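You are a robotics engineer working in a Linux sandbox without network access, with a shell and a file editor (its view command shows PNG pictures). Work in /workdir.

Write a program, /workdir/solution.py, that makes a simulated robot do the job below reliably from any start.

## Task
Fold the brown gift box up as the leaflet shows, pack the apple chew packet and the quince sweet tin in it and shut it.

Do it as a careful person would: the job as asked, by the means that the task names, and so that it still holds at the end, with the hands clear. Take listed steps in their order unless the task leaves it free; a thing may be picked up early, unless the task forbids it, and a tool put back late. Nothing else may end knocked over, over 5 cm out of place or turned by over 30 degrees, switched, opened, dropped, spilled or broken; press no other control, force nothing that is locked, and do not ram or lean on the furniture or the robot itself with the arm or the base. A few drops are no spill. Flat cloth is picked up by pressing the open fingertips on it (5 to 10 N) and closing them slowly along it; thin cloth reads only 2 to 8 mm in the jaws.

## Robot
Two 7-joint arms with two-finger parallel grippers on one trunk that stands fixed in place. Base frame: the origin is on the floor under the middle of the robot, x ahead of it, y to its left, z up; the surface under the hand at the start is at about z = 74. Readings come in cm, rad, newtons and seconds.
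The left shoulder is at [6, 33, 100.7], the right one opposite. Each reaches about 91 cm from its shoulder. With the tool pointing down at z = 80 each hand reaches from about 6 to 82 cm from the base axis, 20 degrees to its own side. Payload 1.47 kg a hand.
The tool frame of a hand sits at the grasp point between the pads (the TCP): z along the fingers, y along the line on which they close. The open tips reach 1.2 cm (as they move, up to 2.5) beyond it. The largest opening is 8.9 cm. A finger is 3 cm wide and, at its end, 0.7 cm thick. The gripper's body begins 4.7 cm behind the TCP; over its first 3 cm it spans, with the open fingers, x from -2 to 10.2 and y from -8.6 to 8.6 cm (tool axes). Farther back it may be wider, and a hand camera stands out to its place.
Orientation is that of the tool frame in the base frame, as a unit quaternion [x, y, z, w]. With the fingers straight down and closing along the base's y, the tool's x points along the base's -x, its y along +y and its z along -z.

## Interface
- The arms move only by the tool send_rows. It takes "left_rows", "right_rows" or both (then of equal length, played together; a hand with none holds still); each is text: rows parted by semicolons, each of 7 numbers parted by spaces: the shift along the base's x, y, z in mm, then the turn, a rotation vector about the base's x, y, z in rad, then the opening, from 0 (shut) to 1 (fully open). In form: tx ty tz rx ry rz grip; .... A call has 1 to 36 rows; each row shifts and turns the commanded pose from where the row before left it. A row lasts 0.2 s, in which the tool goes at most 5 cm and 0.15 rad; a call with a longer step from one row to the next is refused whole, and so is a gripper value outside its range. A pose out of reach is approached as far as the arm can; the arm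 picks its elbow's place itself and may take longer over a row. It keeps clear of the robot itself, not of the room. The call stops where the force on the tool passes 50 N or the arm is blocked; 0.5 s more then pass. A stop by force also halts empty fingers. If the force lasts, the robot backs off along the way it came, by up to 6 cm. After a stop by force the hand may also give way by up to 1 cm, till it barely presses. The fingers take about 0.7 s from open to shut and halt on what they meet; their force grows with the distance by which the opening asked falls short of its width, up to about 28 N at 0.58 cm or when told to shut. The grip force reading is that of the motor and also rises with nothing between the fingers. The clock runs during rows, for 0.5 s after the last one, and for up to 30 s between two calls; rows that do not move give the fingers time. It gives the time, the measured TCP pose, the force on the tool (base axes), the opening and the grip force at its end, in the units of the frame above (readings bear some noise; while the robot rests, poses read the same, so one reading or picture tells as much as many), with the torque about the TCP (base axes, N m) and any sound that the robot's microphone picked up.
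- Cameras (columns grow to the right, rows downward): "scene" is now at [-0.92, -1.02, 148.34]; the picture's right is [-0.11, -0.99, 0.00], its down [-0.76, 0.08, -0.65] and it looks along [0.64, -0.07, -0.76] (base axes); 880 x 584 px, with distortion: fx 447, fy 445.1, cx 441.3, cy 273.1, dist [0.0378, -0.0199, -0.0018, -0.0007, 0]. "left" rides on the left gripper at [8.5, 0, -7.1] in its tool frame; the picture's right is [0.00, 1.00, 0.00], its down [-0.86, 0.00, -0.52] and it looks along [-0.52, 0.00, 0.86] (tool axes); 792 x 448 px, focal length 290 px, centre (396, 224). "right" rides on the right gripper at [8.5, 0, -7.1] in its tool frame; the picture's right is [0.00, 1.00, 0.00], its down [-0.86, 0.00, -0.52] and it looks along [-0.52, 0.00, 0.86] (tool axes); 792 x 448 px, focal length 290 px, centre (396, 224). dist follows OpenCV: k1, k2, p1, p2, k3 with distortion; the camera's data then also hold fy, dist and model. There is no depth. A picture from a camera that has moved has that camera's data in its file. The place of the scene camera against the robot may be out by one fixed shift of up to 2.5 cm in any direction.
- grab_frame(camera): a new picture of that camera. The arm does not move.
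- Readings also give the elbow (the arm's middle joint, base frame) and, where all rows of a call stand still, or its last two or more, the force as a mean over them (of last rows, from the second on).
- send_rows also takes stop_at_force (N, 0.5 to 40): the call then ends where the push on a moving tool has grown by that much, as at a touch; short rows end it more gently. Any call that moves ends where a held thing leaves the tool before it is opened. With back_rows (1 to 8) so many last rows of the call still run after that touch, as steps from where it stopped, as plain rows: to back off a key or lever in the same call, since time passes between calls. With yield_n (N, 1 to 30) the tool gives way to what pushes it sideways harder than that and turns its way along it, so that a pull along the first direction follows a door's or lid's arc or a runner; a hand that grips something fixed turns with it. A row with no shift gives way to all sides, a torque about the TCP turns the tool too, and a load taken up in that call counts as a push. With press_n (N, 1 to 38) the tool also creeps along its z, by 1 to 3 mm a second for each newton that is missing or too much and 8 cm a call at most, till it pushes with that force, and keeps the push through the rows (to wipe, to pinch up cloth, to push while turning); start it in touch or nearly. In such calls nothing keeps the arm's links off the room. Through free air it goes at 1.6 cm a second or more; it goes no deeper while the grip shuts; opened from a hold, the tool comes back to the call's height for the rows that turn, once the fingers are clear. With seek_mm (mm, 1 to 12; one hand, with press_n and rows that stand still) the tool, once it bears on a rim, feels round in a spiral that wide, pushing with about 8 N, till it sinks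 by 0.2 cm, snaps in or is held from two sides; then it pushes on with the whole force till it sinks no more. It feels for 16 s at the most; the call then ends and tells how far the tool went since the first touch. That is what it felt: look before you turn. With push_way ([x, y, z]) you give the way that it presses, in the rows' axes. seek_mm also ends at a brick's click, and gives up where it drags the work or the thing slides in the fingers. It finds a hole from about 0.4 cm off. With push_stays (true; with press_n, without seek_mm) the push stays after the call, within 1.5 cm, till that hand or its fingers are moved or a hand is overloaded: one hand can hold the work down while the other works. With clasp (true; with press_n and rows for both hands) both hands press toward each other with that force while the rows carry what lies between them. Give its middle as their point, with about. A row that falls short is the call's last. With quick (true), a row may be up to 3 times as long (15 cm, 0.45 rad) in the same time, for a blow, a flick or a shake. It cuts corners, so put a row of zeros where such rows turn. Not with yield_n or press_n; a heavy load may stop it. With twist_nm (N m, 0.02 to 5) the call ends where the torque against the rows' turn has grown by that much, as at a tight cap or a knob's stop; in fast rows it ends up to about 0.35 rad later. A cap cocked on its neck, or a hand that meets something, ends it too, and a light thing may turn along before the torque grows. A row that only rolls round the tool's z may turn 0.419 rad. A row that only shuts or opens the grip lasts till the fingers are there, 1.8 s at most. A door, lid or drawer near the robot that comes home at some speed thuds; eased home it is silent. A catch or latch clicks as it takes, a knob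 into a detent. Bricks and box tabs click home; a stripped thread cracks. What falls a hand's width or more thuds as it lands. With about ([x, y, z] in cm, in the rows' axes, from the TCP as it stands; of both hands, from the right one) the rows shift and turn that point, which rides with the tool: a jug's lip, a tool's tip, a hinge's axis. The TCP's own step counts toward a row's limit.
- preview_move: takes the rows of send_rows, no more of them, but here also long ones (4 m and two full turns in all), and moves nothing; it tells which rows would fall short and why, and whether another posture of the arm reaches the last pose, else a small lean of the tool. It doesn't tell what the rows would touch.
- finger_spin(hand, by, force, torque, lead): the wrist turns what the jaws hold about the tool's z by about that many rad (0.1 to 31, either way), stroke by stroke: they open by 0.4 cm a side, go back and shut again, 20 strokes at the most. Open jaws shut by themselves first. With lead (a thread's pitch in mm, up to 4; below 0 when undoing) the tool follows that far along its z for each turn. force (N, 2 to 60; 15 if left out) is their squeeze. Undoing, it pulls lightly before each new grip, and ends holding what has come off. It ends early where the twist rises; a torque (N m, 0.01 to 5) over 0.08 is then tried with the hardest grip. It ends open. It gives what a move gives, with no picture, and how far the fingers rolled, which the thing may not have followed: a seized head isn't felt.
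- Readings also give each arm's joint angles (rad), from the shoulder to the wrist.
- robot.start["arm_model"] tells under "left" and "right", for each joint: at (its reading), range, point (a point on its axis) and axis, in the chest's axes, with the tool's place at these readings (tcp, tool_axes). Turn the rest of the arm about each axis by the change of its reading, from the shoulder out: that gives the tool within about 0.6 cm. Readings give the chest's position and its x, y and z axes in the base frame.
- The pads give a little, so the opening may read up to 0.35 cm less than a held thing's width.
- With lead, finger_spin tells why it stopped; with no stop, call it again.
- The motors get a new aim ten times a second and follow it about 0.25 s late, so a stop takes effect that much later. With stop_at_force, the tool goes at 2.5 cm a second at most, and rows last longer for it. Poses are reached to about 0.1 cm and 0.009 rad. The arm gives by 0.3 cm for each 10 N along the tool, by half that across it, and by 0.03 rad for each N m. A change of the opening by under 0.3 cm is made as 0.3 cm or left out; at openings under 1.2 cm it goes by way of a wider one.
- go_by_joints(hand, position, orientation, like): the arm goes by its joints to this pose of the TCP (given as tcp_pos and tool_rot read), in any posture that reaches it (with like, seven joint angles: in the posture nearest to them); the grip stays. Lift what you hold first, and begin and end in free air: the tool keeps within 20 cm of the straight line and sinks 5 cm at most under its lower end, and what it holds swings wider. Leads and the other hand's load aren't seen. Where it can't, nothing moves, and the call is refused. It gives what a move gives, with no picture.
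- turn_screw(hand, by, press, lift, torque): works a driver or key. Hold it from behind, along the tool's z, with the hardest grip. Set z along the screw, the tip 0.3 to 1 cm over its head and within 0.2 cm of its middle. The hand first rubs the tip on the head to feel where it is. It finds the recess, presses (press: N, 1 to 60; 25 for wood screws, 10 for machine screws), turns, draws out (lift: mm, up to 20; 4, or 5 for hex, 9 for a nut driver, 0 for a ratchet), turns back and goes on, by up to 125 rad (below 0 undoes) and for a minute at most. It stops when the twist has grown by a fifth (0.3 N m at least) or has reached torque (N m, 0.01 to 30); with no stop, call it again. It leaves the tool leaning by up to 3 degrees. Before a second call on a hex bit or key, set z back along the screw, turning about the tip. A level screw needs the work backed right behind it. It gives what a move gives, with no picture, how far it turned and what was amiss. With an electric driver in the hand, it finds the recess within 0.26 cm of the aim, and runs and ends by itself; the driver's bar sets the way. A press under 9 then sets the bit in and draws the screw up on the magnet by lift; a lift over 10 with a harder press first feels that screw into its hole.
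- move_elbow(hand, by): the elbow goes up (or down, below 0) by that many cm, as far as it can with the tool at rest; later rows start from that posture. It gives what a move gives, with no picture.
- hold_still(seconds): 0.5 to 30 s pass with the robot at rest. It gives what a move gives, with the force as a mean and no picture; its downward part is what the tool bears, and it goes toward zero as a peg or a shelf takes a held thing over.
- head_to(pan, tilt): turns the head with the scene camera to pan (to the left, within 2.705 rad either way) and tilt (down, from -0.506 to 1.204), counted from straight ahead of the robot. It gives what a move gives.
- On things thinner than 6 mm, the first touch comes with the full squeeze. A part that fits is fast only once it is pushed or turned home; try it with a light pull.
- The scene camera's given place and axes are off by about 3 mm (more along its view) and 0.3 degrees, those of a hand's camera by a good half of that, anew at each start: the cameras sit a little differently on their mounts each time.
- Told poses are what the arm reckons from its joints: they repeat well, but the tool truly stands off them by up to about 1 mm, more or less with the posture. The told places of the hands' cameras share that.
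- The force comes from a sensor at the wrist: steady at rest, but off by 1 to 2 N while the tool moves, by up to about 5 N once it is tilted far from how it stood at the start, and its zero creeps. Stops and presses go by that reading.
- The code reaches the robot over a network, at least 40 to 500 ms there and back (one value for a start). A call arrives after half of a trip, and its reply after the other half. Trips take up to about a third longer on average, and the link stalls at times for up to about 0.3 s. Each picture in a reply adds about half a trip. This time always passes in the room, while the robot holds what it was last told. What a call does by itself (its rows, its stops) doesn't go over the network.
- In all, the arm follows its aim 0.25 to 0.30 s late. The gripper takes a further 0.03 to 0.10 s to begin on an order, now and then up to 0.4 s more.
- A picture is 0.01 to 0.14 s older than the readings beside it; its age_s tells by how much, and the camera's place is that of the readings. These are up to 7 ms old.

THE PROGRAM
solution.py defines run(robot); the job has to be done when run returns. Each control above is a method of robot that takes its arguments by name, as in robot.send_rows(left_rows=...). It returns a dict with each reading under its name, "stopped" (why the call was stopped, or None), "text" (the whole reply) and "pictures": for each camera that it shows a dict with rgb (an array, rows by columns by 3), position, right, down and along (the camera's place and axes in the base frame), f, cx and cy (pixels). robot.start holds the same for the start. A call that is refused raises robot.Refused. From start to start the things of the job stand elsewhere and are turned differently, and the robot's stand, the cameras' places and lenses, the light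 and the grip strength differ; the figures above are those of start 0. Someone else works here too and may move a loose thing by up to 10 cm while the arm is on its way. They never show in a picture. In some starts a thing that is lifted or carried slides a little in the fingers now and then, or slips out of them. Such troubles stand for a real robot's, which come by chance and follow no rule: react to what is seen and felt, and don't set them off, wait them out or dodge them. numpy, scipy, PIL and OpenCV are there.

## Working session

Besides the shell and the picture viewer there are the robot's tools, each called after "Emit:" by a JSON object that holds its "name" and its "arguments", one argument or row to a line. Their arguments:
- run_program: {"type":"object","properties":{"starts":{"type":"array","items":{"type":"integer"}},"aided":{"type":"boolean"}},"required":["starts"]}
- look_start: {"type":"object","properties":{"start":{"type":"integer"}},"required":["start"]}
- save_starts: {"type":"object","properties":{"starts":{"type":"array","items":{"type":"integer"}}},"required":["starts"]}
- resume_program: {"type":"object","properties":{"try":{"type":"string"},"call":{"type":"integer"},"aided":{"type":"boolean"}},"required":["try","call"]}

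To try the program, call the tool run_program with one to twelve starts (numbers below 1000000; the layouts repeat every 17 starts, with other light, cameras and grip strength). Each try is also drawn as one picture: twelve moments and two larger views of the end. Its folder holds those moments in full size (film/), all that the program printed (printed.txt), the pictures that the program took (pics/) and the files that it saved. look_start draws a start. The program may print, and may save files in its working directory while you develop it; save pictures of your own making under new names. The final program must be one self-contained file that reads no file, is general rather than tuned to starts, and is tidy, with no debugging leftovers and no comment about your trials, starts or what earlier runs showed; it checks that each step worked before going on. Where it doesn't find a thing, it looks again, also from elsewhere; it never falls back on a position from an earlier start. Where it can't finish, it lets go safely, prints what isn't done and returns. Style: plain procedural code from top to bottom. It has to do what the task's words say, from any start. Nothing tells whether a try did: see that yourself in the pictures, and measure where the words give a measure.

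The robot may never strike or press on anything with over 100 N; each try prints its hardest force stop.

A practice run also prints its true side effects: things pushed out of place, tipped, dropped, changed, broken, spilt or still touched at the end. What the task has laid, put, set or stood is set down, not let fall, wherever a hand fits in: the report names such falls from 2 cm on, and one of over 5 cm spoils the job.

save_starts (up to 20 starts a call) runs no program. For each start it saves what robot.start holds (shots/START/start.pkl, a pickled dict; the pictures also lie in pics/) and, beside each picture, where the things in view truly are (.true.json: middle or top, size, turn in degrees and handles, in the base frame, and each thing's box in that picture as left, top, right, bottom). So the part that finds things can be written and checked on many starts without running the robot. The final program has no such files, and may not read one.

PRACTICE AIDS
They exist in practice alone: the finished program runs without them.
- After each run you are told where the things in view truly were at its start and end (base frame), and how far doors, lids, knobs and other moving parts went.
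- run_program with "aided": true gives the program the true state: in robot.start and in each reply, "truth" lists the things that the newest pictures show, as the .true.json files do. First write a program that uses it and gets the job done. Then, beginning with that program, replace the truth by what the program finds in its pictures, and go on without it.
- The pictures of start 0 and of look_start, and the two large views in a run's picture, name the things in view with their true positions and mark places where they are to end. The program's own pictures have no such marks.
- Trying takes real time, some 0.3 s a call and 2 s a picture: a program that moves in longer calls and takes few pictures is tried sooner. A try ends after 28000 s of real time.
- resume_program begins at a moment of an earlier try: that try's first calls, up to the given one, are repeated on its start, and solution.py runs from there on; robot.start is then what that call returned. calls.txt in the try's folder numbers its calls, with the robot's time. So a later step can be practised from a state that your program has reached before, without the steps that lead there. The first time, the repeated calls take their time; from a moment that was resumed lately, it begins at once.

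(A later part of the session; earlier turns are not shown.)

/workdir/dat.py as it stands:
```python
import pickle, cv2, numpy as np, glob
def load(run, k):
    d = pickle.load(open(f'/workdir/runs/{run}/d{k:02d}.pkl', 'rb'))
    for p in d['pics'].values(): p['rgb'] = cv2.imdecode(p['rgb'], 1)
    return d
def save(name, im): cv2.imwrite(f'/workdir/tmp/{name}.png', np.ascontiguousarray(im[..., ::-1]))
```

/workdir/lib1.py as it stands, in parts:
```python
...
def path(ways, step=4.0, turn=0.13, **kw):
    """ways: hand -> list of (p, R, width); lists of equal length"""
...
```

Emit:
{"name": "run_program", "arguments": {
  "starts": [204,206,209,211,212,213,215,216]
}}

```text
start 204: the program ran to its end; ended at 767 s after 339 calls; force stops 0; side effects: none; picture: runs/031_start204/film.png
truly, at the start (base frame, cm): brown gift box middle [57.8, -0.6, 74.1], turned -97.0 degrees; apple chew packet middle [67.4, -41.9, 74.9], turned -60.0 degrees; brown gift box inside top [58.2, -0.7, 74.3], turned -97.0 degrees; quince sweet tin middle [64.9, 32.1, 74.9], turned -80.0 degrees; brown gift box left front ear middle [50.9, 11.2, 74.1], turned to -0.0 degrees (shut 90.0, open 0.0); brown gift box front wall middle [49.5, 0.4, 74.1], turned to 0.0 degrees (shut 90.0, open 0.0); brown gift box left outer wall middle [59.3, 11.2, 74.1], turned to -0.0 degrees (shut 90.0, open 0.0); brown gift box left wall top middle [59.7, 14.6, 74.1], turned to 0.0 degrees (shut 90.0, open 0.0); brown gift box left inner wall middle [60.1, 17.9, 74.1], turned to 0.0 degrees (shut 90.0, open 0.0); brown gift box right front ear middle [48.3, -10.4, 74.1], turned to -0.0 degrees (shut 90.0, open 0.0); brown gift box right inner wall middle [55.6, -19.1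, 74.1], turned to 0.0 degrees (shut 90.0, open 0.0); brown gift box left back ear middle [67.4, 9.2, 74.1], turned to 0.0 degrees (shut 90.0, open 0.0); brown gift box right wall top middle [56.0, -15.8, 74.1], turned to 0.0 degrees (shut 90.0, open 0.0); brown gift box right outer wall middle [56.4, -12.4, 74.1], turned to -0.0 degrees (shut 90.0, open 0.0); brown gift box back wall middle [66.2, -1.6, 74.1], turned to -0.0 degrees (shut 90.0, open 0.0); brown gift box right back ear middle [64.8, -12.4, 74.1], turned to 0.0 degrees (shut 90.0, open 0.0)
truly, at the end (base frame, cm): brown gift box middle [54.0, -0.3, 74.1], turned -91.0 degrees; apple chew packet middle [54.4, -0.6, 75.2], turned -91.0 degrees; brown gift box inside top [54.4, -0.3, 74.3], turned -91.0 degrees; quince sweet tin middle [54.2, 0.1, 77.0], turned -92.0 degrees; brown gift box right wall top middle [53.8, -8.8, 80.3], turned to 88.4 degrees (shut 90.0, open 0.0); brown gift box left wall top middle [54.1, 8.2, 80.2], turned to 93.1 degrees (shut 90.0, open 0.0); brown gift box right front ear middle [50.8, -8.7, 77.1], turned to 89.5 degrees (shut 90.0, open 0.0); brown gift box right outer wall middle [53.8, -9.1, 77.2], turned to 89.5 degrees (shut 90.0, open 0.0); brown gift box left front ear middle [51.1, 8.3, 77.1], turned to 89.5 degrees (shut 90.0, open 0.0); brown gift box right inner wall middle [53.8, -8.4, 77.3], turned to 90.9 degrees (shut 90.0, open 0.0); brown gift box left outer wall middle [54.1, 8.6, 77.2], turned to 89.6 degrees (shut 90.0, open 0.0); brown gift box right lid wing middle [53.9, -7.7, 77.8], turned to 98.5 degrees (shut 90.0, open 0.0); brown gift box left inner wall middle [54.1, 7.9, 77.2], turned to 86.3 degrees (shut 90.0, open 0.0); brown gift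 box left lid wing middle [54.2, 7.1, 77.8], turned to 97.3 degrees (shut 90.0, open 0.0); brown gift box left back ear middle [57.1, 8.2, 77.0], turned to 89.5 degrees (shut 90.0, open 0.0); brown gift box lid middle [54.0, -0.3, 80.0], turned to 91.3 degrees (shut 90.0, open 0.0)
truly, parts that move: brown gift box left front ear turns from 90 (shut) to 0 (open) degrees: -0 at the start, -0 to 141.1 on the way, 89.5 at the end; brown gift box front wall turns from 90 (shut) to 0 (open) degrees: 0 at the start, 0 to 127.3 on the way, 89.2 at the end; brown gift box left outer wall turns from 90 (shut) to 0 (open) degrees: -0 at the start, -0 to 90.5 on the way, 89.6 at the end; brown gift box left wall top turns from 90 (shut) to 0 (open) degrees: 0 at the start, -0.2 to 99.3 on the way, 93.1 at the end; brown gift box left inner wall turns from 90 (shut) to 0 (open) degrees: 0 at the start, 0 to 105.7 on the way, 86.3 at the end; brown gift box right front ear turns from 90 (shut) to 0 (open) degrees: -0 at the start, -0 to 143.1 on the way, 89.5 at the end; brown gift box right inner wall turns from 90 (shut) to 0 (open) degrees: 0 at the start, 0 to 118.1 on the way, 90.9 at the end; brown gift box left back ear turns from 90 (shut) to 0 (open) degrees: 0 at the start, -21.1 to 140.2 on the way, 89.5 at the end
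While packing the apple chew packet: the apple chew packet is not in the jaws.
The box is folded, packed and shut.

start 206: the program ran to its end; ended at 706 s after 320 calls; force stops 0; side effects: none; picture: runs/031_start206/film.png
truly, at the start (base frame, cm): brown gift box middle [58.3, 7.7, 74.1], turned -71.0 degrees; apple chew packet middle [73.6, -29.5, 74.9], turned 94.0 degrees; brown gift box inside top [58.7, 7.8, 74.3], turned -71.0 degrees; quince sweet tin middle [74.1, 39.3, 74.9], turned -118.0 degrees
truly, at the end (base frame, cm): brown gift box middle [54.3, -0.6, 74.1], turned -91.0 degrees; apple chew packet middle [54.8, -0.7, 75.2], turned 89.0 degrees; brown gift box inside top [54.7, -0.6, 74.3], turned -91.0 degrees; quince sweet tin middle [54.5, -0.5, 77.0], turned -91.0 degrees; brown gift box right wall top middle [54.1, -9.1, 80.3], turned to 88.2 degrees (shut 90.0, open 0.0); brown gift box left wall top middle [54.4, 8.0, 80.2], turned to 93.0 degrees (shut 90.0, open 0.0); brown gift box right front ear middle [51.1, -9.0, 77.1], turned to 89.5 degrees (shut 90.0, open 0.0); brown gift box right outer wall middle [54.1, -9.4, 77.2], turned to 89.5 degrees (shut 90.0, open 0.0); brown gift box right inner wall middle [54.1, -8.7, 77.3], turned to 91.1 degrees (shut 90.0, open 0.0); brown gift box right lid wing middle [54.3, -8.0, 77.8], turned to 97.4 degrees (shut 90.0, open 0.0); brown gift box left front ear middle [51.3, 8.0, 77.1], turned to 89.5 degrees (shut 90.0, open 0.0); brown gift box left outer wall middle [54.4, 8.3, 77.2], turned to 89.6 degrees (shut 90.0, open 0.0); brown gift box left inner wall middle [54.4, 7.6, 77.2], turned to 86.3 degrees (shut 90.0, open 0.0); brown gift box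 left lid wing middle [54.5, 6.8, 77.8], turned to 98.7 degrees (shut 90.0, open 0.0); brown gift box left back ear middle [57.3, 7.9, 77.0], turned to 89.5 degrees (shut 90.0, open 0.0); brown gift box lid middle [54.3, -0.6, 80.0], turned to 91.3 degrees (shut 90.0, open 0.0)
truly, parts that move: brown gift box left outer wall turns from 90 (shut) to 0 (open) degrees: -0 at the start, -0 to 90.5 on the way, 89.6 at the end; brown gift box left front ear turns from 90 (shut) to 0 (open) degrees: -0 at the start, -0 to 141.5 on the way, 89.5 at the end; brown gift box left wall top turns from 90 (shut) to 0 (open) degrees: 0 at the start, -0.2 to 99.2 on the way, 93 at the end; brown gift box front wall turns from 90 (shut) to 0 (open) degrees: 0 at the start, 0 to 127.3 on the way, 89.3 at the end; brown gift box left inner wall turns from 90 (shut) to 0 (open) degrees: 0 at the start, 0 to 107.1 on the way, 86.3 at the end; brown gift box left back ear turns from 90 (shut) to 0 (open) degrees: 0 at the start, -15.9 to 139.1 on the way, 89.5 at the end; brown gift box back wall turns from 90 (shut) to 0 (open) degrees: -0 at the start, -0.4 to 143.4 on the way, 91.1 at the end; brown gift box right front ear turns from 90 (shut) to 0 (open) degrees: -0 at the start, -0 to 140.2 on the way, 89.5 at the end
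The box is folded, packed and shut.

start 209: the program ran to its end; ended at 716 s after 311 calls; force stops 0; side effects: none; picture: runs/031_start209/film.png
truly, at the start (base frame, cm): brown gift box middle [54.1, 3.1, 74.1], turned -82.0 degrees; apple chew packet middle [68.2, -43.2, 74.9], turned 88.0 degrees; brown gift box inside top [54.5, 3.1, 74.3], turned -82.0 degrees; quince sweet tin middle [66.3, 33.0, 74.9], turned 58.0 degrees; brown gift box left inner wall middle [51.7, 21.5, 74.1], turned to 0.0 degrees (shut 90.0, open 0.0); brown gift box left wall top middle [52.1, 18.2, 74.1], turned to 0.0 degrees (shut 90.0, open 0.0); brown gift box left outer wall middle [52.5, 14.9, 74.1], turned to -0.0 degrees (shut 90.0, open 0.0); brown gift box left front ear middle [44.4, 12.8, 74.1], turned to -0.0 degrees (shut 90.0, open 0.0); brown gift box left back ear middle [60.9, 14.9, 74.1], turned to 0.0 degrees (shut 90.0, open 0.0); brown gift box right front ear middle [47.3, -8.8, 74.1], turned to -0.0 degrees (shut 90.0, open 0.0); brown gift box front wall middle [45.8, 2.0, 74.1], turned to 0.0 degrees (shut 90.0, open 0.0); brown gift box right wall top middle [56.1, -12.1, 74.1], turned to 0.0 degrees (shut 90.0, open 0.0); brown gift box right inner wall middle [56.5, -15.4, 74.1], turned to 0.0 degrees (shut 90.0, open 0.0); brown gift box right outer wall middle [55.7, -8.7, 74.1], turned to -0.0 degrees (shut 90.0, open 0.0); brown gift box left lid wing middle [69.4, 15.1, 74.1], turned to 0.0 degrees (shut 90.0, open 0.0); brown gift box back wall middle [62.5, 4.2, 74.1], turned to -0.0 degrees (shut 90.0, open 0.0)
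truly, at the end (base frame, cm): brown gift box middle [53.7, -0.9, 74.1], turned -89.0 degrees; apple chew packet middle [54.3, -0.7, 75.2], turned 91.0 degrees; brown gift box inside top [54.1, -0.9, 74.3], turned -89.0 degrees; quince sweet tin middle [54.1, -0.9, 77.0], turned 90.0 degrees; brown gift box right wall top middle [53.8, -9.4, 80.3], turned to 84.1 degrees (shut 90.0, open 0.0); brown gift box left wall top middle [53.6, 7.6, 80.2], turned to 93.1 degrees (shut 90.0, open 0.0); brown gift box right front ear middle [50.7, -9.4, 77.1], turned to 89.5 degrees (shut 90.0, open 0.0); brown gift box right outer wall middle [53.8, -9.8, 77.2], turned to 89.6 degrees (shut 90.0, open 0.0); brown gift box right inner wall middle [53.7, -9.0, 77.3], turned to 95.2 degrees (shut 90.0, open 0.0); brown gift box right lid wing middle [53.9, -8.3, 77.8], turned to 98.6 degrees (shut 90.0, open 0.0); brown gift box left front ear middle [50.5, 7.6, 77.1], turned to 89.5 degrees (shut 90.0, open 0.0); brown gift box left outer wall middle [53.6, 8.0, 77.2], turned to 89.6 degrees (shut 90.0, open 0.0); brown gift box left inner wall middle [53.6, 7.2, 77.2], turned to 86.2 degrees (shut 90.0, open 0.0); brown gift box left lid wing middle [53.7, 6.5, 77.8], turned to 98.5 degrees (shut 90.0, open 0.0); brown gift box left back ear middle [56.6, 7.6, 77.0], turned to 89.5 degrees (shut 90.0, open 0.0); brown gift box lid middle [53.7, -0.9, 80.0], turned to 91.4 degrees (shut 90.0, open 0.0)
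truly, parts that move: brown gift box left inner wall turns from 90 (shut) to 0 (open) degrees: 0 at the start, 0 to 106.1 on the way, 86.2 at the end; brown gift box left wall top turns from 90 (shut) to 0 (open) degrees: 0 at the start, -0.2 to 99.2 on the way, 93.1 at the end; brown gift box left outer wall turns from 90 (shut) to 0 (open) degrees: -0 at the start, -0 to 90.4 on the way, 89.6 at the end; brown gift box left front ear turns from 90 (shut) to 0 (open) degrees: -0 at the start, -0 to 140.1 on the way, 89.5 at the end; brown gift box left back ear turns from 90 (shut) to 0 (open) degrees: 0 at the start, -17 to 141.1 on the way, 89.5 at the end; brown gift box right front ear turns from 90 (shut) to 0 (open) degrees: -0 at the start, -0 to 138.5 on the way, 89.5 at the end; brown gift box front wall turns from 90 (shut) to 0 (open) degrees: 0 at the start, 0 to 127.3 on the way, 89.3 at the end; brown gift box right wall top turns from 90 (shut) to 0 (open) degrees: 0 at the start, -0.2 to 93.9 on the way, 84.1 at the end
The box is folded, packed and shut.

start 211: the program ran to its end; ended at 722 s after 299 calls; force stops 0; side effects: none; picture: runs/031_start211/film.png
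truly, at the start (base frame, cm): brown gift box middle [51.2, -10.1, 74.1], turned -85.0 degrees; apple chew packet middle [63.4, -35.8, 74.9], turned -85.0 degrees; brown gift box inside top [51.6, -10.1, 74.3], turned -85.0 degrees; quince sweet tin middle [70.0, 35.8, 74.9], turned -107.0 degrees; brown gift box right front ear middle [43.9, -21.7, 74.1], turned to -0.0 degrees (shut 90.0, open 0.0); brown gift box front wall middle [42.8, -10.9, 74.1], turned to 0.0 degrees (shut 90.0, open 0.0); brown gift box right outer wall middle [52.2, -22.0, 74.1], turned to -0.0 degrees (shut 90.0, open 0.0); brown gift box right wall top middle [52.5, -25.4, 74.1], turned to 0.0 degrees (shut 90.0, open 0.0); brown gift box right inner wall middle [52.8, -28.7, 74.1], turned to 0.0 degrees (shut 90.0, open 0.0); brown gift box left inner wall middle [49.5, 8.4, 74.1], turned to 0.0 degrees (shut 90.0, open 0.0); brown gift box right back ear middle [60.4, -20.2, 74.1], turned to 0.0 degrees (shut 90.0, open 0.0); brown gift box left wall top middle [49.8, 5.1, 74.1], turned to 0.0 degrees (shut 90.0, open 0.0); brown gift box left front ear middle [41.9, -0.1, 74.1], turned to -0.0 degrees (shut 90.0, open 0.0); brown gift box back wall middle [59.6, -9.4, 74.1], turned to -0.0 degrees (shut 90.0, open 0.0); brown gift box left outer wall middle [50.1, 1.7, 74.1], turned to -0.0 degrees (shut 90.0, open 0.0); brown gift box left back ear middle [58.5, 1.4, 74.1], turned to 0.0 degrees (shut 90.0, open 0.0)
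truly, at the end (base frame, cm): brown gift box middle [53.7, -0.9, 74.1], turned -89.0 degrees; apple chew packet middle [54.1, -0.9, 75.2], turned -89.0 degrees; brown gift box inside top [54.1, -0.9, 74.3], turned -89.0 degrees; quince sweet tin middle [54.0, -1.1, 77.0], turned -89.0 degrees; brown gift box right wall top middle [53.9, -9.4, 80.3], turned to 89.2 degrees (shut 90.0, open 0.0); brown gift box left wall top middle [53.6, 7.6, 80.2], turned to 93.1 degrees (shut 90.0, open 0.0); brown gift box right front ear middle [50.8, -9.4, 77.1], turned to 89.5 degrees (shut 90.0, open 0.0); brown gift box right outer wall middle [53.9, -9.7, 77.2], turned to 89.5 degrees (shut 90.0, open 0.0); brown gift box right inner wall middle [53.9, -9.0, 77.3], turned to 90.1 degrees (shut 90.0, open 0.0); brown gift box right lid wing middle [54.0, -8.5, 77.8], turned to 92.9 degrees (shut 90.0, open 0.0); brown gift box left front ear middle [50.5, 7.6, 77.1], turned to 89.5 degrees (shut 90.0, open 0.0); brown gift box left outer wall middle [53.6, 8.0, 77.2], turned to 89.6 degrees (shut 90.0, open 0.0); brown gift box left inner wall middle [53.6, 7.3, 77.2], turned to 86.2 degrees (shut 90.0, open 0.0); brown gift box left lid wing middle [53.7, 6.7, 77.8], turned to 93.5 degrees (shut 90.0, open 0.0); brown gift box left back ear middle [56.5, 7.7, 77.0], turned to 89.5 degrees (shut 90.0, open 0.0); brown gift box lid middle [53.8, -0.9, 80.0], turned to 91.1 degrees (shut 90.0, open 0.0)
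truly, parts that move: brown gift box right front ear turns from 90 (shut) to 0 (open) degrees: -0 at the start, -0 to 141.7 on the way, 89.5 at the end; brown gift box front wall turns from 90 (shut) to 0 (open) degrees: 0 at the start, 0 to 127.6 on the way, 89.2 at the end; brown gift box right outer wall turns from 90 (shut) to 0 (open) degrees: -0 at the start, -0 to 90.4 on the way, 89.5 at the end; brown gift box right wall top turns from 90 (shut) to 0 (open) degrees: 0 at the start, -0.2 to 93.9 on the way, 89.2 at the end; brown gift box right inner wall turns from 90 (shut) to 0 (open) degrees: 0 at the start, 0 to 119.5 on the way, 90.1 at the end; brown gift box left inner wall turns from 90 (shut) to 0 (open) degrees: 0 at the start, 0 to 109.9 on the way, 86.2 at the end; brown gift box right back ear turns from 90 (shut) to 0 (open) degrees: 0 at the start, -17.8 to 139.2 on the way, 89.5 at the end; brown gift box left wall top turns from 90 (shut) to 0 (open) degrees: 0 at the start, -0.2 to 99.3 on the way, 93.1 at the end
The box is folded, packed and shut.

start 212: the program ran to its end; ended at 705 s after 307 calls; force stops 0; side effects: none; picture: runs/031_start212/film.png
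truly, at the start (base frame, cm): brown gift box middle [55.8, -1.7, 74.1], turned -90.0 degrees; apple chew packet middle [68.6, -42.4, 74.9], turned -47.0 degrees; brown gift box inside top [56.2, -1.7, 74.3], turned -90.0 degrees; quince sweet tin middle [63.2, 31.4, 74.9], turned 92.0 degrees; brown gift box right front ear middle [47.5, -12.6, 74.1], turned to -0.0 degrees (shut 90.0, open 0.0); brown gift box right inner wall middle [55.8, -20.3, 74.1], turned to 0.0 degrees (shut 90.0, open 0.0); brown gift box right wall top middle [55.8, -17.0, 74.1], turned to 0.0 degrees (shut 90.0, open 0.0); brown gift box right outer wall middle [55.8, -13.6, 74.1], turned to -0.0 degrees (shut 90.0, open 0.0); brown gift box front wall middle [47.4, -1.7, 74.1], turned to 0.0 degrees (shut 90.0, open 0.0); brown gift box right back ear middle [64.1, -12.5, 74.1], turned to 0.0 degrees (shut 90.0, open 0.0)
truly, at the end (base frame, cm): brown gift box middle [54.0, -1.0, 74.1], turned -88.0 degrees; apple chew packet middle [54.6, -0.9, 75.2], turned -89.0 degrees; brown gift box inside top [54.4, -1.0, 74.3], turned -88.0 degrees; quince sweet tin middle [54.4, -1.0, 77.0], turned 92.0 degrees; brown gift box right wall top middle [54.3, -9.6, 80.3], turned to 88.0 degrees (shut 90.0, open 0.0); brown gift box left wall top middle [53.7, 7.5, 80.2], turned to 93.0 degrees (shut 90.0, open 0.0); brown gift box right front ear middle [51.2, -9.7, 77.1], turned to 89.5 degrees (shut 90.0, open 0.0); brown gift box right outer wall middle [54.3, -9.9, 77.2], turned to 89.5 degrees (shut 90.0, open 0.0); brown gift box right inner wall middle [54.3, -9.2, 77.3], turned to 91.3 degrees (shut 90.0, open 0.0); brown gift box right lid wing middle [54.3, -8.4, 77.8], turned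 to 98.8 degrees (shut 90.0, open 0.0); brown gift box left front ear middle [50.6, 7.4, 77.1], turned to 89.5 degrees (shut 90.0, open 0.0); brown gift box left outer wall middle [53.6, 7.8, 77.2], turned to 89.6 degrees (shut 90.0, open 0.0); brown gift box left inner wall middle [53.7, 7.1, 77.2], turned to 86.3 degrees (shut 90.0, open 0.0); brown gift box left lid wing middle [53.8, 6.4, 77.8], turned to 97.2 degrees (shut 90.0, open 0.0); brown gift box left back ear middle [56.6, 7.6, 77.0], turned to 89.5 degrees (shut 90.0, open 0.0); brown gift box lid middle [54.0, -1.0, 80.0], turned to 91.3 degrees (shut 90.0, open 0.0)
truly, parts that move: brown gift box right front ear turns from 90 (shut) to 0 (open) degrees: -0 at the start, -0 to 138 on the way, 89.5 at the end; brown gift box right inner wall turns from 90 (shut) to 0 (open) degrees: 0 at the start, 0 to 121.8 on the way, 91.3 at the end; brown gift box right wall top turns from 90 (shut) to 0 (open) degrees: 0 at the start, -0.2 to 93.7 on the way, 88 at the end; brown gift box right outer wall turns from 90 (shut) to 0 (open) degrees: -0 at the start, -0 to 90.5 on the way, 89.5 at the end; brown gift box front wall turns from 90 (shut) to 0 (open) degrees: 0 at the start, 0 to 127.1 on the way, 89.2 at the end; brown gift box right back ear turns from 90 (shut) to 0 (open) degrees: 0 at the start, -14.8 to 141.2 on the way, 89.5 at the end; brown gift box back wall turns from 90 (shut) to 0 (open) degrees: -0 at the start, -0.4 to 143.2 on the way, 91.1 at the end; brown gift box right lid wing turns from 90 (shut) to 0 (open) degrees: 0 at the start, 0 to 168.6 on the way, 98.8 at the end
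The box is folded, packed and shut.

start 213: the program ran to its end; ended at 681 s after 311 calls; force stops 0; side effects: none; picture: runs/031_start213/film.png
truly, at the start (base frame, cm): brown gift box middle [52.9, -1.0, 74.1], turned -102.0 degrees; apple chew packet middle [63.1, -40.5, 74.9], turned 57.0 degrees; brown gift box inside top [53.3, -1.1, 74.3], turned -102.0 degrees; quince sweet tin middle [66.2, 30.7, 74.9], turned 154.0 degrees; brown gift box right inner wall middle [49.0, -19.2, 74.1], turned to 0.0 degrees (shut 90.0, open 0.0); brown gift box right wall top middle [49.7, -16.0, 74.1], turned to 0.0 degrees (shut 90.0, open 0.0); brown gift box right outer wall middle [50.4, -12.7, 74.1], turned to -0.0 degrees (shut 90.0, open 0.0); brown gift box right front ear middle [42.5, -9.9, 74.1], turned to -0.0 degrees (shut 90.0, open 0.0); brown gift box right back ear middle [58.8, -13.4, 74.1], turned to 0.0 degrees (shut 90.0, open 0.0); brown gift box front wall middle [44.6, 0.7, 74.1], turned to 0.0 degrees (shut 90.0, open 0.0); brown gift box right lid wing middle [67.2, -14.2, 74.1], turned to 0.0 degrees (shut 90.0, open 0.0); brown gift box back wall middle [61.2, -2.8, 74.1], turned to -0.0 degrees (shut 90.0, open 0.0)
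truly, at the end (base frame, cm): brown gift box middle [53.7, -0.9, 74.1], turned -90.0 degrees; apple chew packet middle [54.3, -0.9, 75.2], turned 90.0 degrees; brown gift box inside top [54.1, -0.9, 74.3], turned -90.0 degrees; quince sweet tin middle [54.0, -1.2, 77.0], turned 90.0 degrees; brown gift box right wall top middle [53.7, -9.4, 80.3], turned to 81.5 degrees (shut 90.0, open 0.0); brown gift box left wall top middle [53.7, 7.7, 80.2], turned to 93.2 degrees (shut 90.0, open 0.0); brown gift box right front ear middle [50.6, -9.4, 77.1], turned to 89.5 degrees (shut 90.0, open 0.0); brown gift box right outer wall middle [53.7, -9.7, 77.2], turned to 89.6 degrees (shut 90.0, open 0.0); brown gift box right inner wall middle [53.7, -9.0, 77.4], turned to 97.7 degrees (shut 90.0, open 0.0); brown gift box right lid wing middle [53.8, -8.4, 77.8], turned to 93.5 degrees (shut 90.0, open 0.0); brown gift box left front ear middle [50.7, 7.6, 77.1], turned to 89.5 degrees (shut 90.0, open 0.0); brown gift box left outer wall middle [53.7, 8.0, 77.2], turned to 89.6 degrees (shut 90.0, open 0.0); brown gift box left inner wall middle [53.7, 7.3, 77.2], turned to 86.1 degrees (shut 90.0, open 0.0); brown gift box left lid wing middle [53.8, 6.6, 77.8], turned to 95.0 degrees (shut 90.0, open 0.0); brown gift box lid middle [53.7, -0.9, 80.0], turned to 91.1 degrees (shut 90.0, open 0.0); brown gift box front wall middle [48.3, -0.9, 77.2], turned to 89.2 degrees (shut 90.0, open 0.0)
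truly, parts that move: brown gift box right inner wall turns from 90 (shut) to 0 (open) degrees: 0 at the start, 0 to 121.6 on the way, 97.7 at the end; brown gift box right wall top turns from 90 (shut) to 0 (open) degrees: 0 at the start, -0.2 to 86.8 on the way, 81.5 at the end; brown gift box right outer wall turns from 90 (shut) to 0 (open) degrees: -0 at the start, -0 to 90.6 on the way, 89.6 at the end; brown gift box right front ear turns from 90 (shut) to 0 (open) degrees: -0 at the start, -0 to 142.2 on the way, 89.5 at the end; brown gift box right back ear turns from 90 (shut) to 0 (open) degrees: 0 at the start, -14.9 to 140.8 on the way, 89.5 at the end; brown gift box front wall turns from 90 (shut) to 0 (open) degrees: 0 at the start, 0 to 127.2 on the way, 89.2 at the end; brown gift box right lid wing turns from 90 (shut) to 0 (open) degrees: 0 at the start, 0 to 160.6 on the way, 93.5 at the end; brown gift box back wall turns from 90 (shut) to 0 (open) degrees: -0 at the start, -0.4 to 91.7 on the way, 91.2 at the end
The box is folded, packed and shut.

start 215: the program ran to its end; ended at 671 s after 305 calls; force stops 0; side effects: none; picture: runs/031_start215/film.png
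truly, at the start (base frame, cm): brown gift box middle [54.8, -3.2, 74.1], turned -100.0 degrees; apple chew packet middle [69.4, -40.3, 74.9], turned -56.0 degrees; brown gift box inside top [55.2, -3.3, 74.3], turned -100.0 degrees; quince sweet tin middle [65.6, 28.8, 74.9], turned 170.0 degrees
truly, at the end (base frame, cm): brown gift box middle [53.7, -0.3, 74.1], turned -90.0 degrees; apple chew packet middle [54.2, -0.1, 75.2], turned -90.0 degrees; brown gift box inside top [54.1, -0.3, 74.3], turned -90.0 degrees; quince sweet tin middle [53.8, -0.3, 77.0], turned 90.0 degrees; brown gift box right wall top middle [53.7, -8.8, 80.3], turned to 89.6 degrees (shut 90.0, open 0.0); brown gift box left wall top middle [53.8, 8.2, 80.2], turned to 93.0 degrees (shut 90.0, open 0.0); brown gift box right front ear middle [50.7, -8.8, 77.1], turned to 89.5 degrees (shut 90.0, open 0.0); brown gift box right outer wall middle [53.7, -9.1, 77.2], turned to 89.5 degrees (shut 90.0, open 0.0); brown gift box left front ear middle [50.7, 8.2, 77.1], turned to 89.5 degrees (shut 90.0, open 0.0); brown gift box left outer wall middle [53.8, 8.6, 77.2], turned to 89.6 degrees (shut 90.0, open 0.0); brown gift box right inner wall middle [53.7, -8.4, 77.3], turned to 89.7 degrees (shut 90.0, open 0.0); brown gift box right lid wing middle [53.8, -7.8, 77.8], turned to 95.2 degrees (shut 90.0, open 0.0); brown gift box left inner wall middle [53.8, 7.8, 77.2], turned to 86.3 degrees (shut 90.0, open 0.0); brown gift box left lid wing middle [53.9, 7.2, 77.8], turned to 94.3 degrees (shut 90.0, open 0.0); brown gift box left back ear middle [56.7, 8.2, 77.0], turned to 89.5 degrees (shut 90.0, open 0.0); brown gift box lid middle [53.8, -0.3, 80.0], turned to 91.4 degrees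 (shut 90.0, open 0.0)
truly, parts that move: brown gift box right outer wall turns from 90 (shut) to 0 (open) degrees: -0 at the start, -0.1 to 90.5 on the way, 89.5 at the end; brown gift box right wall top turns from 90 (shut) to 0 (open) degrees: 0 at the start, -0.2 to 93.9 on the way, 89.6 at the end; brown gift box right inner wall turns from 90 (shut) to 0 (open) degrees: 0 at the start, 0 to 119.1 on the way, 89.7 at the end; brown gift box right front ear turns from 90 (shut) to 0 (open) degrees: -0 at the start, -0 to 141.7 on the way, 89.5 at the end; brown gift box right back ear turns from 90 (shut) to 0 (open) degrees: 0 at the start, -17.4 to 141.9 on the way, 89.5 at the end; brown gift box front wall turns from 90 (shut) to 0 (open) degrees: 0 at the start, 0 to 127.7 on the way, 89.3 at the end; brown gift box back wall turns from 90 (shut) to 0 (open) degrees: -0 at the start, -0.3 to 91.6 on the way, 91.1 at the end; brown gift box right lid wing turns from 90 (shut) to 0 (open) degrees: 0 at the start, 0 to 163 on the way, 95.2 at the end
The box is folded, packed and shut.

start 216: the program ran to its end; ended at 680 s after 297 calls; force stops 0; side effects: none; picture: runs/031_start216/film.png
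truly, at the start (base frame, cm): brown gift box middle [58.3, 9.1, 74.1], turned -90.0 degrees; apple chew packet middle [62.5, -31.8, 74.9], turned 147.0 degrees; brown gift box inside top [58.7, 9.1, 74.3], turned -90.0 degrees; quince sweet tin middle [68.5, 36.5, 74.9], turned 13.0 degrees; brown gift box right front ear middle [50.0, -1.8, 74.1], turned to -0.0 degrees (shut 90.0, open 0.0); brown gift box right inner wall middle [58.4, -9.5, 74.1], turned to 0.0 degrees (shut 90.0, open 0.0); brown gift box right wall top middle [58.4, -6.2, 74.1], turned to 0.0 degrees (shut 90.0, open 0.0); brown gift box right outer wall middle [58.4, -2.8, 74.1], turned to -0.0 degrees (shut 90.0, open 0.0); brown gift box front wall middle [49.9, 9.1, 74.1], turned to 0.0 degrees (shut 90.0, open 0.0); brown gift box left front ear middle [49.9, 19.9, 74.1], turned to -0.0 degrees (shut 90.0, open 0.0); brown gift box right back ear middle [66.7, -1.7, 74.1], turned to 0.0 degrees (shut 90.0, open 0.0); brown gift box left wall top middle [58.2, 24.4, 74.1], turned to 0.0 degrees (shut 90.0, open 0.0); brown gift box left outer wall middle [58.2, 21.0, 74.1], turned to -0.0 degrees (shut 90.0, open 0.0); brown gift box left inner wall middle [58.1, 27.7, 74.1], turned to 0.0 degrees (shut 90.0, open 0.0); brown gift box back wall middle [66.7, 9.2, 74.1], turned to -0.0 degrees (shut 90.0, open 0.0); brown gift box right lid wing middle [75.1, -0.7, 74.1], turned to 0.0 degrees (shut 90.0, open 0.0)
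truly, at the end (base frame, cm): brown gift box middle [53.7, -0.7, 74.1], turned -89.0 degrees; apple chew packet middle [54.2, -0.7, 75.2], turned -88.0 degrees; brown gift box inside top [54.1, -0.7, 74.3], turned -89.0 degrees; quince sweet tin middle [54.1, -0.7, 77.0], turned -88.0 degrees; brown gift box right wall top middle [53.9, -9.2, 80.3], turned to 90.1 degrees (shut 90.0, open 0.0); brown gift box left wall top middle [53.5, 7.8, 80.2], turned to 93.0 degrees (shut 90.0, open 0.0); brown gift box right front ear middle [50.8, -9.3, 77.1], turned to 89.5 degrees (shut 90.0, open 0.0); brown gift box right outer wall middle [53.9, -9.5, 77.2], turned to 89.5 degrees (shut 90.0, open 0.0); brown gift box right inner wall middle [53.9, -8.8, 77.3], turned to 89.3 degrees (shut 90.0, open 0.0); brown gift box right lid wing middle [53.9, -8.2, 77.8], turned to 95.5 degrees (shut 90.0, open 0.0); brown gift box left front ear middle [50.4, 7.8, 77.1], turned to 89.5 degrees (shut 90.0, open 0.0); brown gift box left outer wall middle [53.4, 8.2, 77.2], turned to 89.6 degrees (shut 90.0, open 0.0); brown gift box left inner wall middle [53.5, 7.5, 77.2], turned to 86.3 degrees (shut 90.0, open 0.0); brown gift box left lid wing middle [53.6, 6.8, 77.8], turned to 95.5 degrees (shut 90.0, open 0.0); brown gift box left back ear middle [56.4, 7.9, 77.0], turned to 89.5 degrees (shut 90.0, open 0.0); brown gift box lid middle [53.7, -0.7, 80.0], turned to 91.1 degrees (shut 90.0, open 0.0)
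truly, parts that move: brown gift box right front ear turns from 90 (shut) to 0 (open) degrees: -0 at the start, -0 to 141.6 on the way, 89.5 at the end; brown gift box right inner wall turns from 90 (shut) to 0 (open) degrees: 0 at the start, 0 to 118.7 on the way, 89.3 at the end; brown gift box right wall top turns from 90 (shut) to 0 (open) degrees: 0 at the start, -0.2 to 94 on the way, 90.1 at the end; brown gift box right outer wall turns from 90 (shut) to 0 (open) degrees: -0 at the start, -0 to 90.4 on the way, 89.5 at the end; brown gift box front wall turns from 90 (shut) to 0 (open) degrees: 0 at the start, 0 to 127.4 on the way, 89.2 at the end; brown gift box left front ear turns from 90 (shut) to 0 (open) degrees: -0 at the start, -0 to 142.2 on the way, 89.5 at the end; brown gift box right back ear turns from 90 (shut) to 0 (open) degrees: 0 at the start, -17.7 to 140.9 on the way, 89.5 at the end; brown gift box left wall top turns from 90 (shut) to 0 (open) degrees: 0 at the start, -0.2 to 99.3 on the way, 93 at the end
The box is folded, packed and shut.
```

```bash
cd /workdir && cp main.py good_031.py && cp main.py solution.py
for k in 204 206 209 211 212 213 215 216; do echo "$k $(grep -E '^HEARD' runs/031_start$k/log.txt | cut -c7-40 | tr '\n' ';') $(grep -cE 'LIMIT' runs/031_start$k/log.txt) $(grep -E '^REACH' runs/031_start$k/log.txt | cut -c1-80)"; done
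awk '/STEP packing the apple/,/STEP packing the quince/' runs/031_start204/log.txt | sed -e 's/<[a-z_<]* / /' -e 's/ q\[.*//' | cut -c1-110 | grep -vE 'park|go_by' | head -24
```

```text
204 162 click, click;190 click, click; 2 
206 168 click, click;200 click, click; 0 
209 159 click, click;191 click, click; 0 
211 156 click, click;178 click, click; 1 
212 158 click, click;188 click, click; 0 
213 158 click, click;187 click, click; 0 
215 158 click, click;184 click, click; 0 
216 156 click, click;177 click, click; 1 
STEP packing the apple chew packet call 244 571s
LOC d31 search_box was 53.80,-0.07,-0.3 fit 53.74,-0.07,-0.5 q112 far q112 {} | 
. 246 581s travel r p[ 57.4 -33.   93.2] F[ 0. -0. -0.] w8.87 g0
ITEM d32 apple (array([ 67.64, -41.8 ,  74.  ]), 119) None
. 248 585s travel r p[ 67.6 -42.   86.1] F[ 0.  0. -0.] w8.41 g0
ITEM d33 apple (array([ 67.08, -41.68,  74.  ]), 119) None
. 250 586s pick_item r p[ 66.7 -41.9  84. ] F[ 0.  0. -0.] w8.41 g0
. 251 590s pick_item r p[ 66.7 -41.9  76.9] F[0. 0. 0.] w8.41 g0
. 252 591s pick_item r p[ 66.7 -41.9  76.9] F[0. 0. 0.] w5.99 g0
. 253 592s grip r p[ 66.7 -41.9  77. ] F[0. 0. 0.] w5.53 g4
. 254 594s pick_item r p[ 66.6 -41.8  79.9] F[ 0.  0. -1.] w5.53 g4
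. 255 596s travel r p[ 52.1 -22.1  79.9] F[-0.  0. -0.] w5.53 g5
LOC d34 set_in_box was 53.77,-0.07,-0.4 fit 53.71,-0.07,-0.3 q114 far q114 {} | 
. 257 600s set_in_box r p[ 52.3 -15.4  88.2] F[0. 0. 0.] w5.27 g0
STOP 257 set_in_box stopped in row 6 (right hand): the held thing left the tool; the comma
. 258 603s set_in_box r p[53.8 -0.  84.5] F[0. 0. 0.] w5.27 g0
PRINT While packing the apple chew packet: the apple chew packet is not in the jaws.
. 259 604s release r p[52.3 -0.1 92.2] F[ 0.  0. -0.] w5.27 g0
. 260 607s travel r p[ 47.9 -30.   98.1] F[0. 0. 0.] w5.27 g0
LOC d35 search_box was 53.74,-0.07,-0.4 fit 53.80,-0.13,-1.3 q107 far q107 {} | 
. 263 614s travel r p[ 57.5 -32.9  93.2] F[ 0.  0. -0.] w8.87 g0
ITEM d36 apple None None
. 265 616s release r p[ 52.6 -33.   99.5] F[ 0.  0. -0.] w8.87 g0
. 266 619s travel r p[ 48. -30.  98.] F[0. 0. 0.] w8.87 g0
```

```bash
cd /workdir && for k in 213; do awk '/STEP folding the right side/,/STEP folding the right wing/' runs/031_start$k/log.txt | sed -e 's/<[a-z_<]* / /' -e 's/ q\[.*//' | cut -c1-90 | grep -E 'press|pinch|HEARD|STEP|grip|fold_side' | grep -vE 'STOP|LOC' | head -44; done
```

```text
STEP folding the right side wall call 121 297s
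. 147 351s grip r p[53.2 -8.1 78.2] F[-0. -3.  6.] w1.09 g28
. 149 355s press_tabs r p[53.2 -7.8 77.8] F[ 0. -2.  0.] w2.08 g1
. 150 358s press_tabs r p[55.1 -7.8 79.5] F[-2. -0.  0.] w2.08 g1
. 151 359s press_tabs r p[55.1 -8.3 79.3] F[-3.  2.  3.] w1.09 g5
. 152 360s press r p[55.2 -8.3 78.9] F[-2.  0.  6.] w0.99 g4
. 153 361s press r p[55.2 -8.3 78.7] F[-7. -5. 25.] w0.99 g4
. 154 362s press r p[55.2 -8.2 78.5] F[-10. -10.  38.] w0.99 g5
. 156 366s grip r p[55.2 -8.2 78.5] F[-8. -6. 34.] w0.96 g24
. 157 368s press r p[55.3 -8.2 78.4] F[-6. -7. 38.] w0.96 g24
HEARD 158 click, click
. 159 372s press_tabs r p[55.3 -8.  78.3] F[ -8. -13.  37.] w2.05 g0
. 161 375s press_tabs r p[55.3 -8.  79.4] F[-1. -0.  0.] w2.05 g0
. 162 376s press_tabs r p[55.3 -8.4 79.2] F[-0.  2.  2.] w0.96 g28
. 163 376s press r p[55.2 -8.6 79. ] F[-1.  3. -0.] w0.96 g3
. 164 377s press r p[55.4 -8.4 78.5] F[-2.  2.  7.] w0.96 g2
. 165 379s press r p[55.4 -8.3 78.3] F[-6. -2. 25.] w0.96 g2
. 167 382s grip l p[48.5  4.6 79.4] F[-0. -1.  0.] w3.39 g0
. 171 389s grip r p[55.4 -8.3 78.3] F[-4. -0. 23.] w2.05 g0
. 173 392s fold_side r p[55.4 -8.4 79.6] F[ 0. -1.  1.] w2.05 g0
. 174 393s grip r p[55.4 -8.4 79.6] F[-0.  0.  0.] w0.96 g28
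STEP folding the left side wall call 174 393s
. 184 416s grip l p[53.3  7.8 78.5] F[-0. -3. 10.] w2.43 g28
. 186 420s grip l p[53.2  8.2 77.8] F[-1. -1. -0.] w2.50 g0
. 187 421s grip l p[53.3  8.2 77.9] F[-0.  1.  3.] w1.15 g28
HEARD 187 click, click
. 189 425s press_tabs l p[53.3  7.8 77.8] F[-0.  1. -0.] w2.27 g1
. 190 428s press_tabs l p[55.3  7.8 79.4] F[-1.  0.  0.] w2.24 g1
. 191 429s press_tabs l p[55.3  8.5 79.3] F[-1. -1.  3.] w0.99 g2
. 192 430s press l p[55.3  8.4 78.5] F[ 0. -0.  3.] w0.99 g2
. 193 431s press l p[55.3  8.4 78.3] F[-6.  5. 24.] w1.02 g3
. 195 434s grip r p[55.3 -8.5 79.6] F[-1.  0.  0.] w2.37 g0
. 199 444s grip l p[55.4  8.2 78.2] F[-3.  3. 24.] w2.08 g0
. 201 446s fold_side l p[55.4  8.5 79.7] F[-0. -1.  0.] w2.08 g0
. 202 447s grip l p[55.4  8.5 79.6] F[-1. -1. -0.] w0.96 g28
STEP folding the right wing call 202 447s
```

```bash
cd /workdir && awk '/PRINT While packing/,/STEP packing the quince/' runs/031_start204/log.txt | sed -e 's/<[a-z_<]* / /' -e 's/ q\[.*//' | cut -c1-100 | grep -E 'ITEM|LOC|pick_item|grip|set_in' ; ls runs/031_start204; python - <<'EOF'
import sys; sys.path.insert(0, '/workdir')
from dat import *
ims = [list(load('031_start204', k)['pics'].values())[0]['rgb'] for k in (35, 36, 37, 38)]
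ims[0] = cv2.resize(ims[0][170:394, 260:656], (792, 448))
save('a', cv2.resize(np.vstack([np.hstack(ims[:2]), np.hstack(ims[2:])]), None, fx=.6, fy=.6, interpolation=cv2.INTER_AREA))
EOF
```

```text
LOC d35 search_box was 53.74,-0.07,-0.4 fit 53.80,-0.13,-1.3 q107 far q107 {} | 
ITEM d36 apple None None
ITEM d37 apple None None
ITEM d38 apple (array([ 52.75, -19.4 ,  74.  ]), 90) None
ITEM d39 apple (array([ 52.4, -19.2,  74. ]), 90) None
. 277 640s pick_item r p[ 52.  -19.1  83.8] F[0. 0. 0.] w8.41 g0
. 278 643s pick_item r p[ 52.1 -19.2  76.8] F[0. 0. 0.] w8.41 g0
. 279 645s pick_item r p[ 52.1 -19.2  76.8] F[0. 0. 0.] w5.99 g0
. 280 646s grip r p[ 52.1 -19.2  76.8] F[0. 0. 0.] w5.53 g5
. 281 647s pick_item r p[ 52.  -19.2  79.8] F[ 0.  0. -1.] w5.53 g5
LOC d40 set_in_box was 53.77,-0.10,-0.8 fit 53.83,-0.04,-1.3 q110 far q110 {} | 
. 284 654s set_in_box r p[53.8  0.1 84.4] F[ 0.  1. -0.] w5.53 g5
. 285 657s set_in_box r p[54.1 -0.  78. ] F[ 0. -0.  2.] w5.53 g5
. 286 659s set_in_box r p[54.1 -0.  77.9] F[0. 0. 1.] w5.53 g5
STOP 286 set_in_box stopped in row 4 (right hand): the force on the tool changed by as muc
. 287 660s grip r p[54.1 -0.  77.9] F[1. 0. 1.] w6.05 g0
. 288 661s set_in_box r p[54.  -0.  82.9] F[ 0.  0. -0.] w6.08 g0
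ITEM d41 apple (array([54.16, -0.04, 74.28]), 89) None
calls.txt
d01.pkl
d02.pkl
d03.pkl
d04.pkl
d05.pkl
d06.pkl
d07.pkl
d08.pkl
d09.pkl
d10.pkl
d11.pkl
d12.pkl
d13.pkl
d14.pkl
d15.pkl
d16.pkl
d17.pkl
d18.pkl
d19.pkl
d20.pkl
d21.pkl
d22.pkl
d23.pkl
d24.pkl
d25.pkl
d26.pkl
d27.pkl
d28.pkl
d29.pkl
d30.pkl
d31.pkl
d32.pkl
d33.pkl
d34.pkl
d35.pkl
d36.pkl
d37.pkl
d38.pkl
d39.pkl
d40.pkl
d41.pkl
d42.pkl
d43.pkl
d44.pkl
d45.pkl
d46.pkl
d47.pkl
d48.pkl
d49.pkl
d50.pkl
film
film.png
log.txt
pics
printed.txt
s0.pkl
s102.pkl
s123.pkl
s13.pkl
s177.pkl
s203.pkl
s209.pkl
s226.pkl
s244.pkl
s293.pkl
s315.pkl
s46.pkl
s65.pkl
s81.pkl
s90.pkl
solution.py
```

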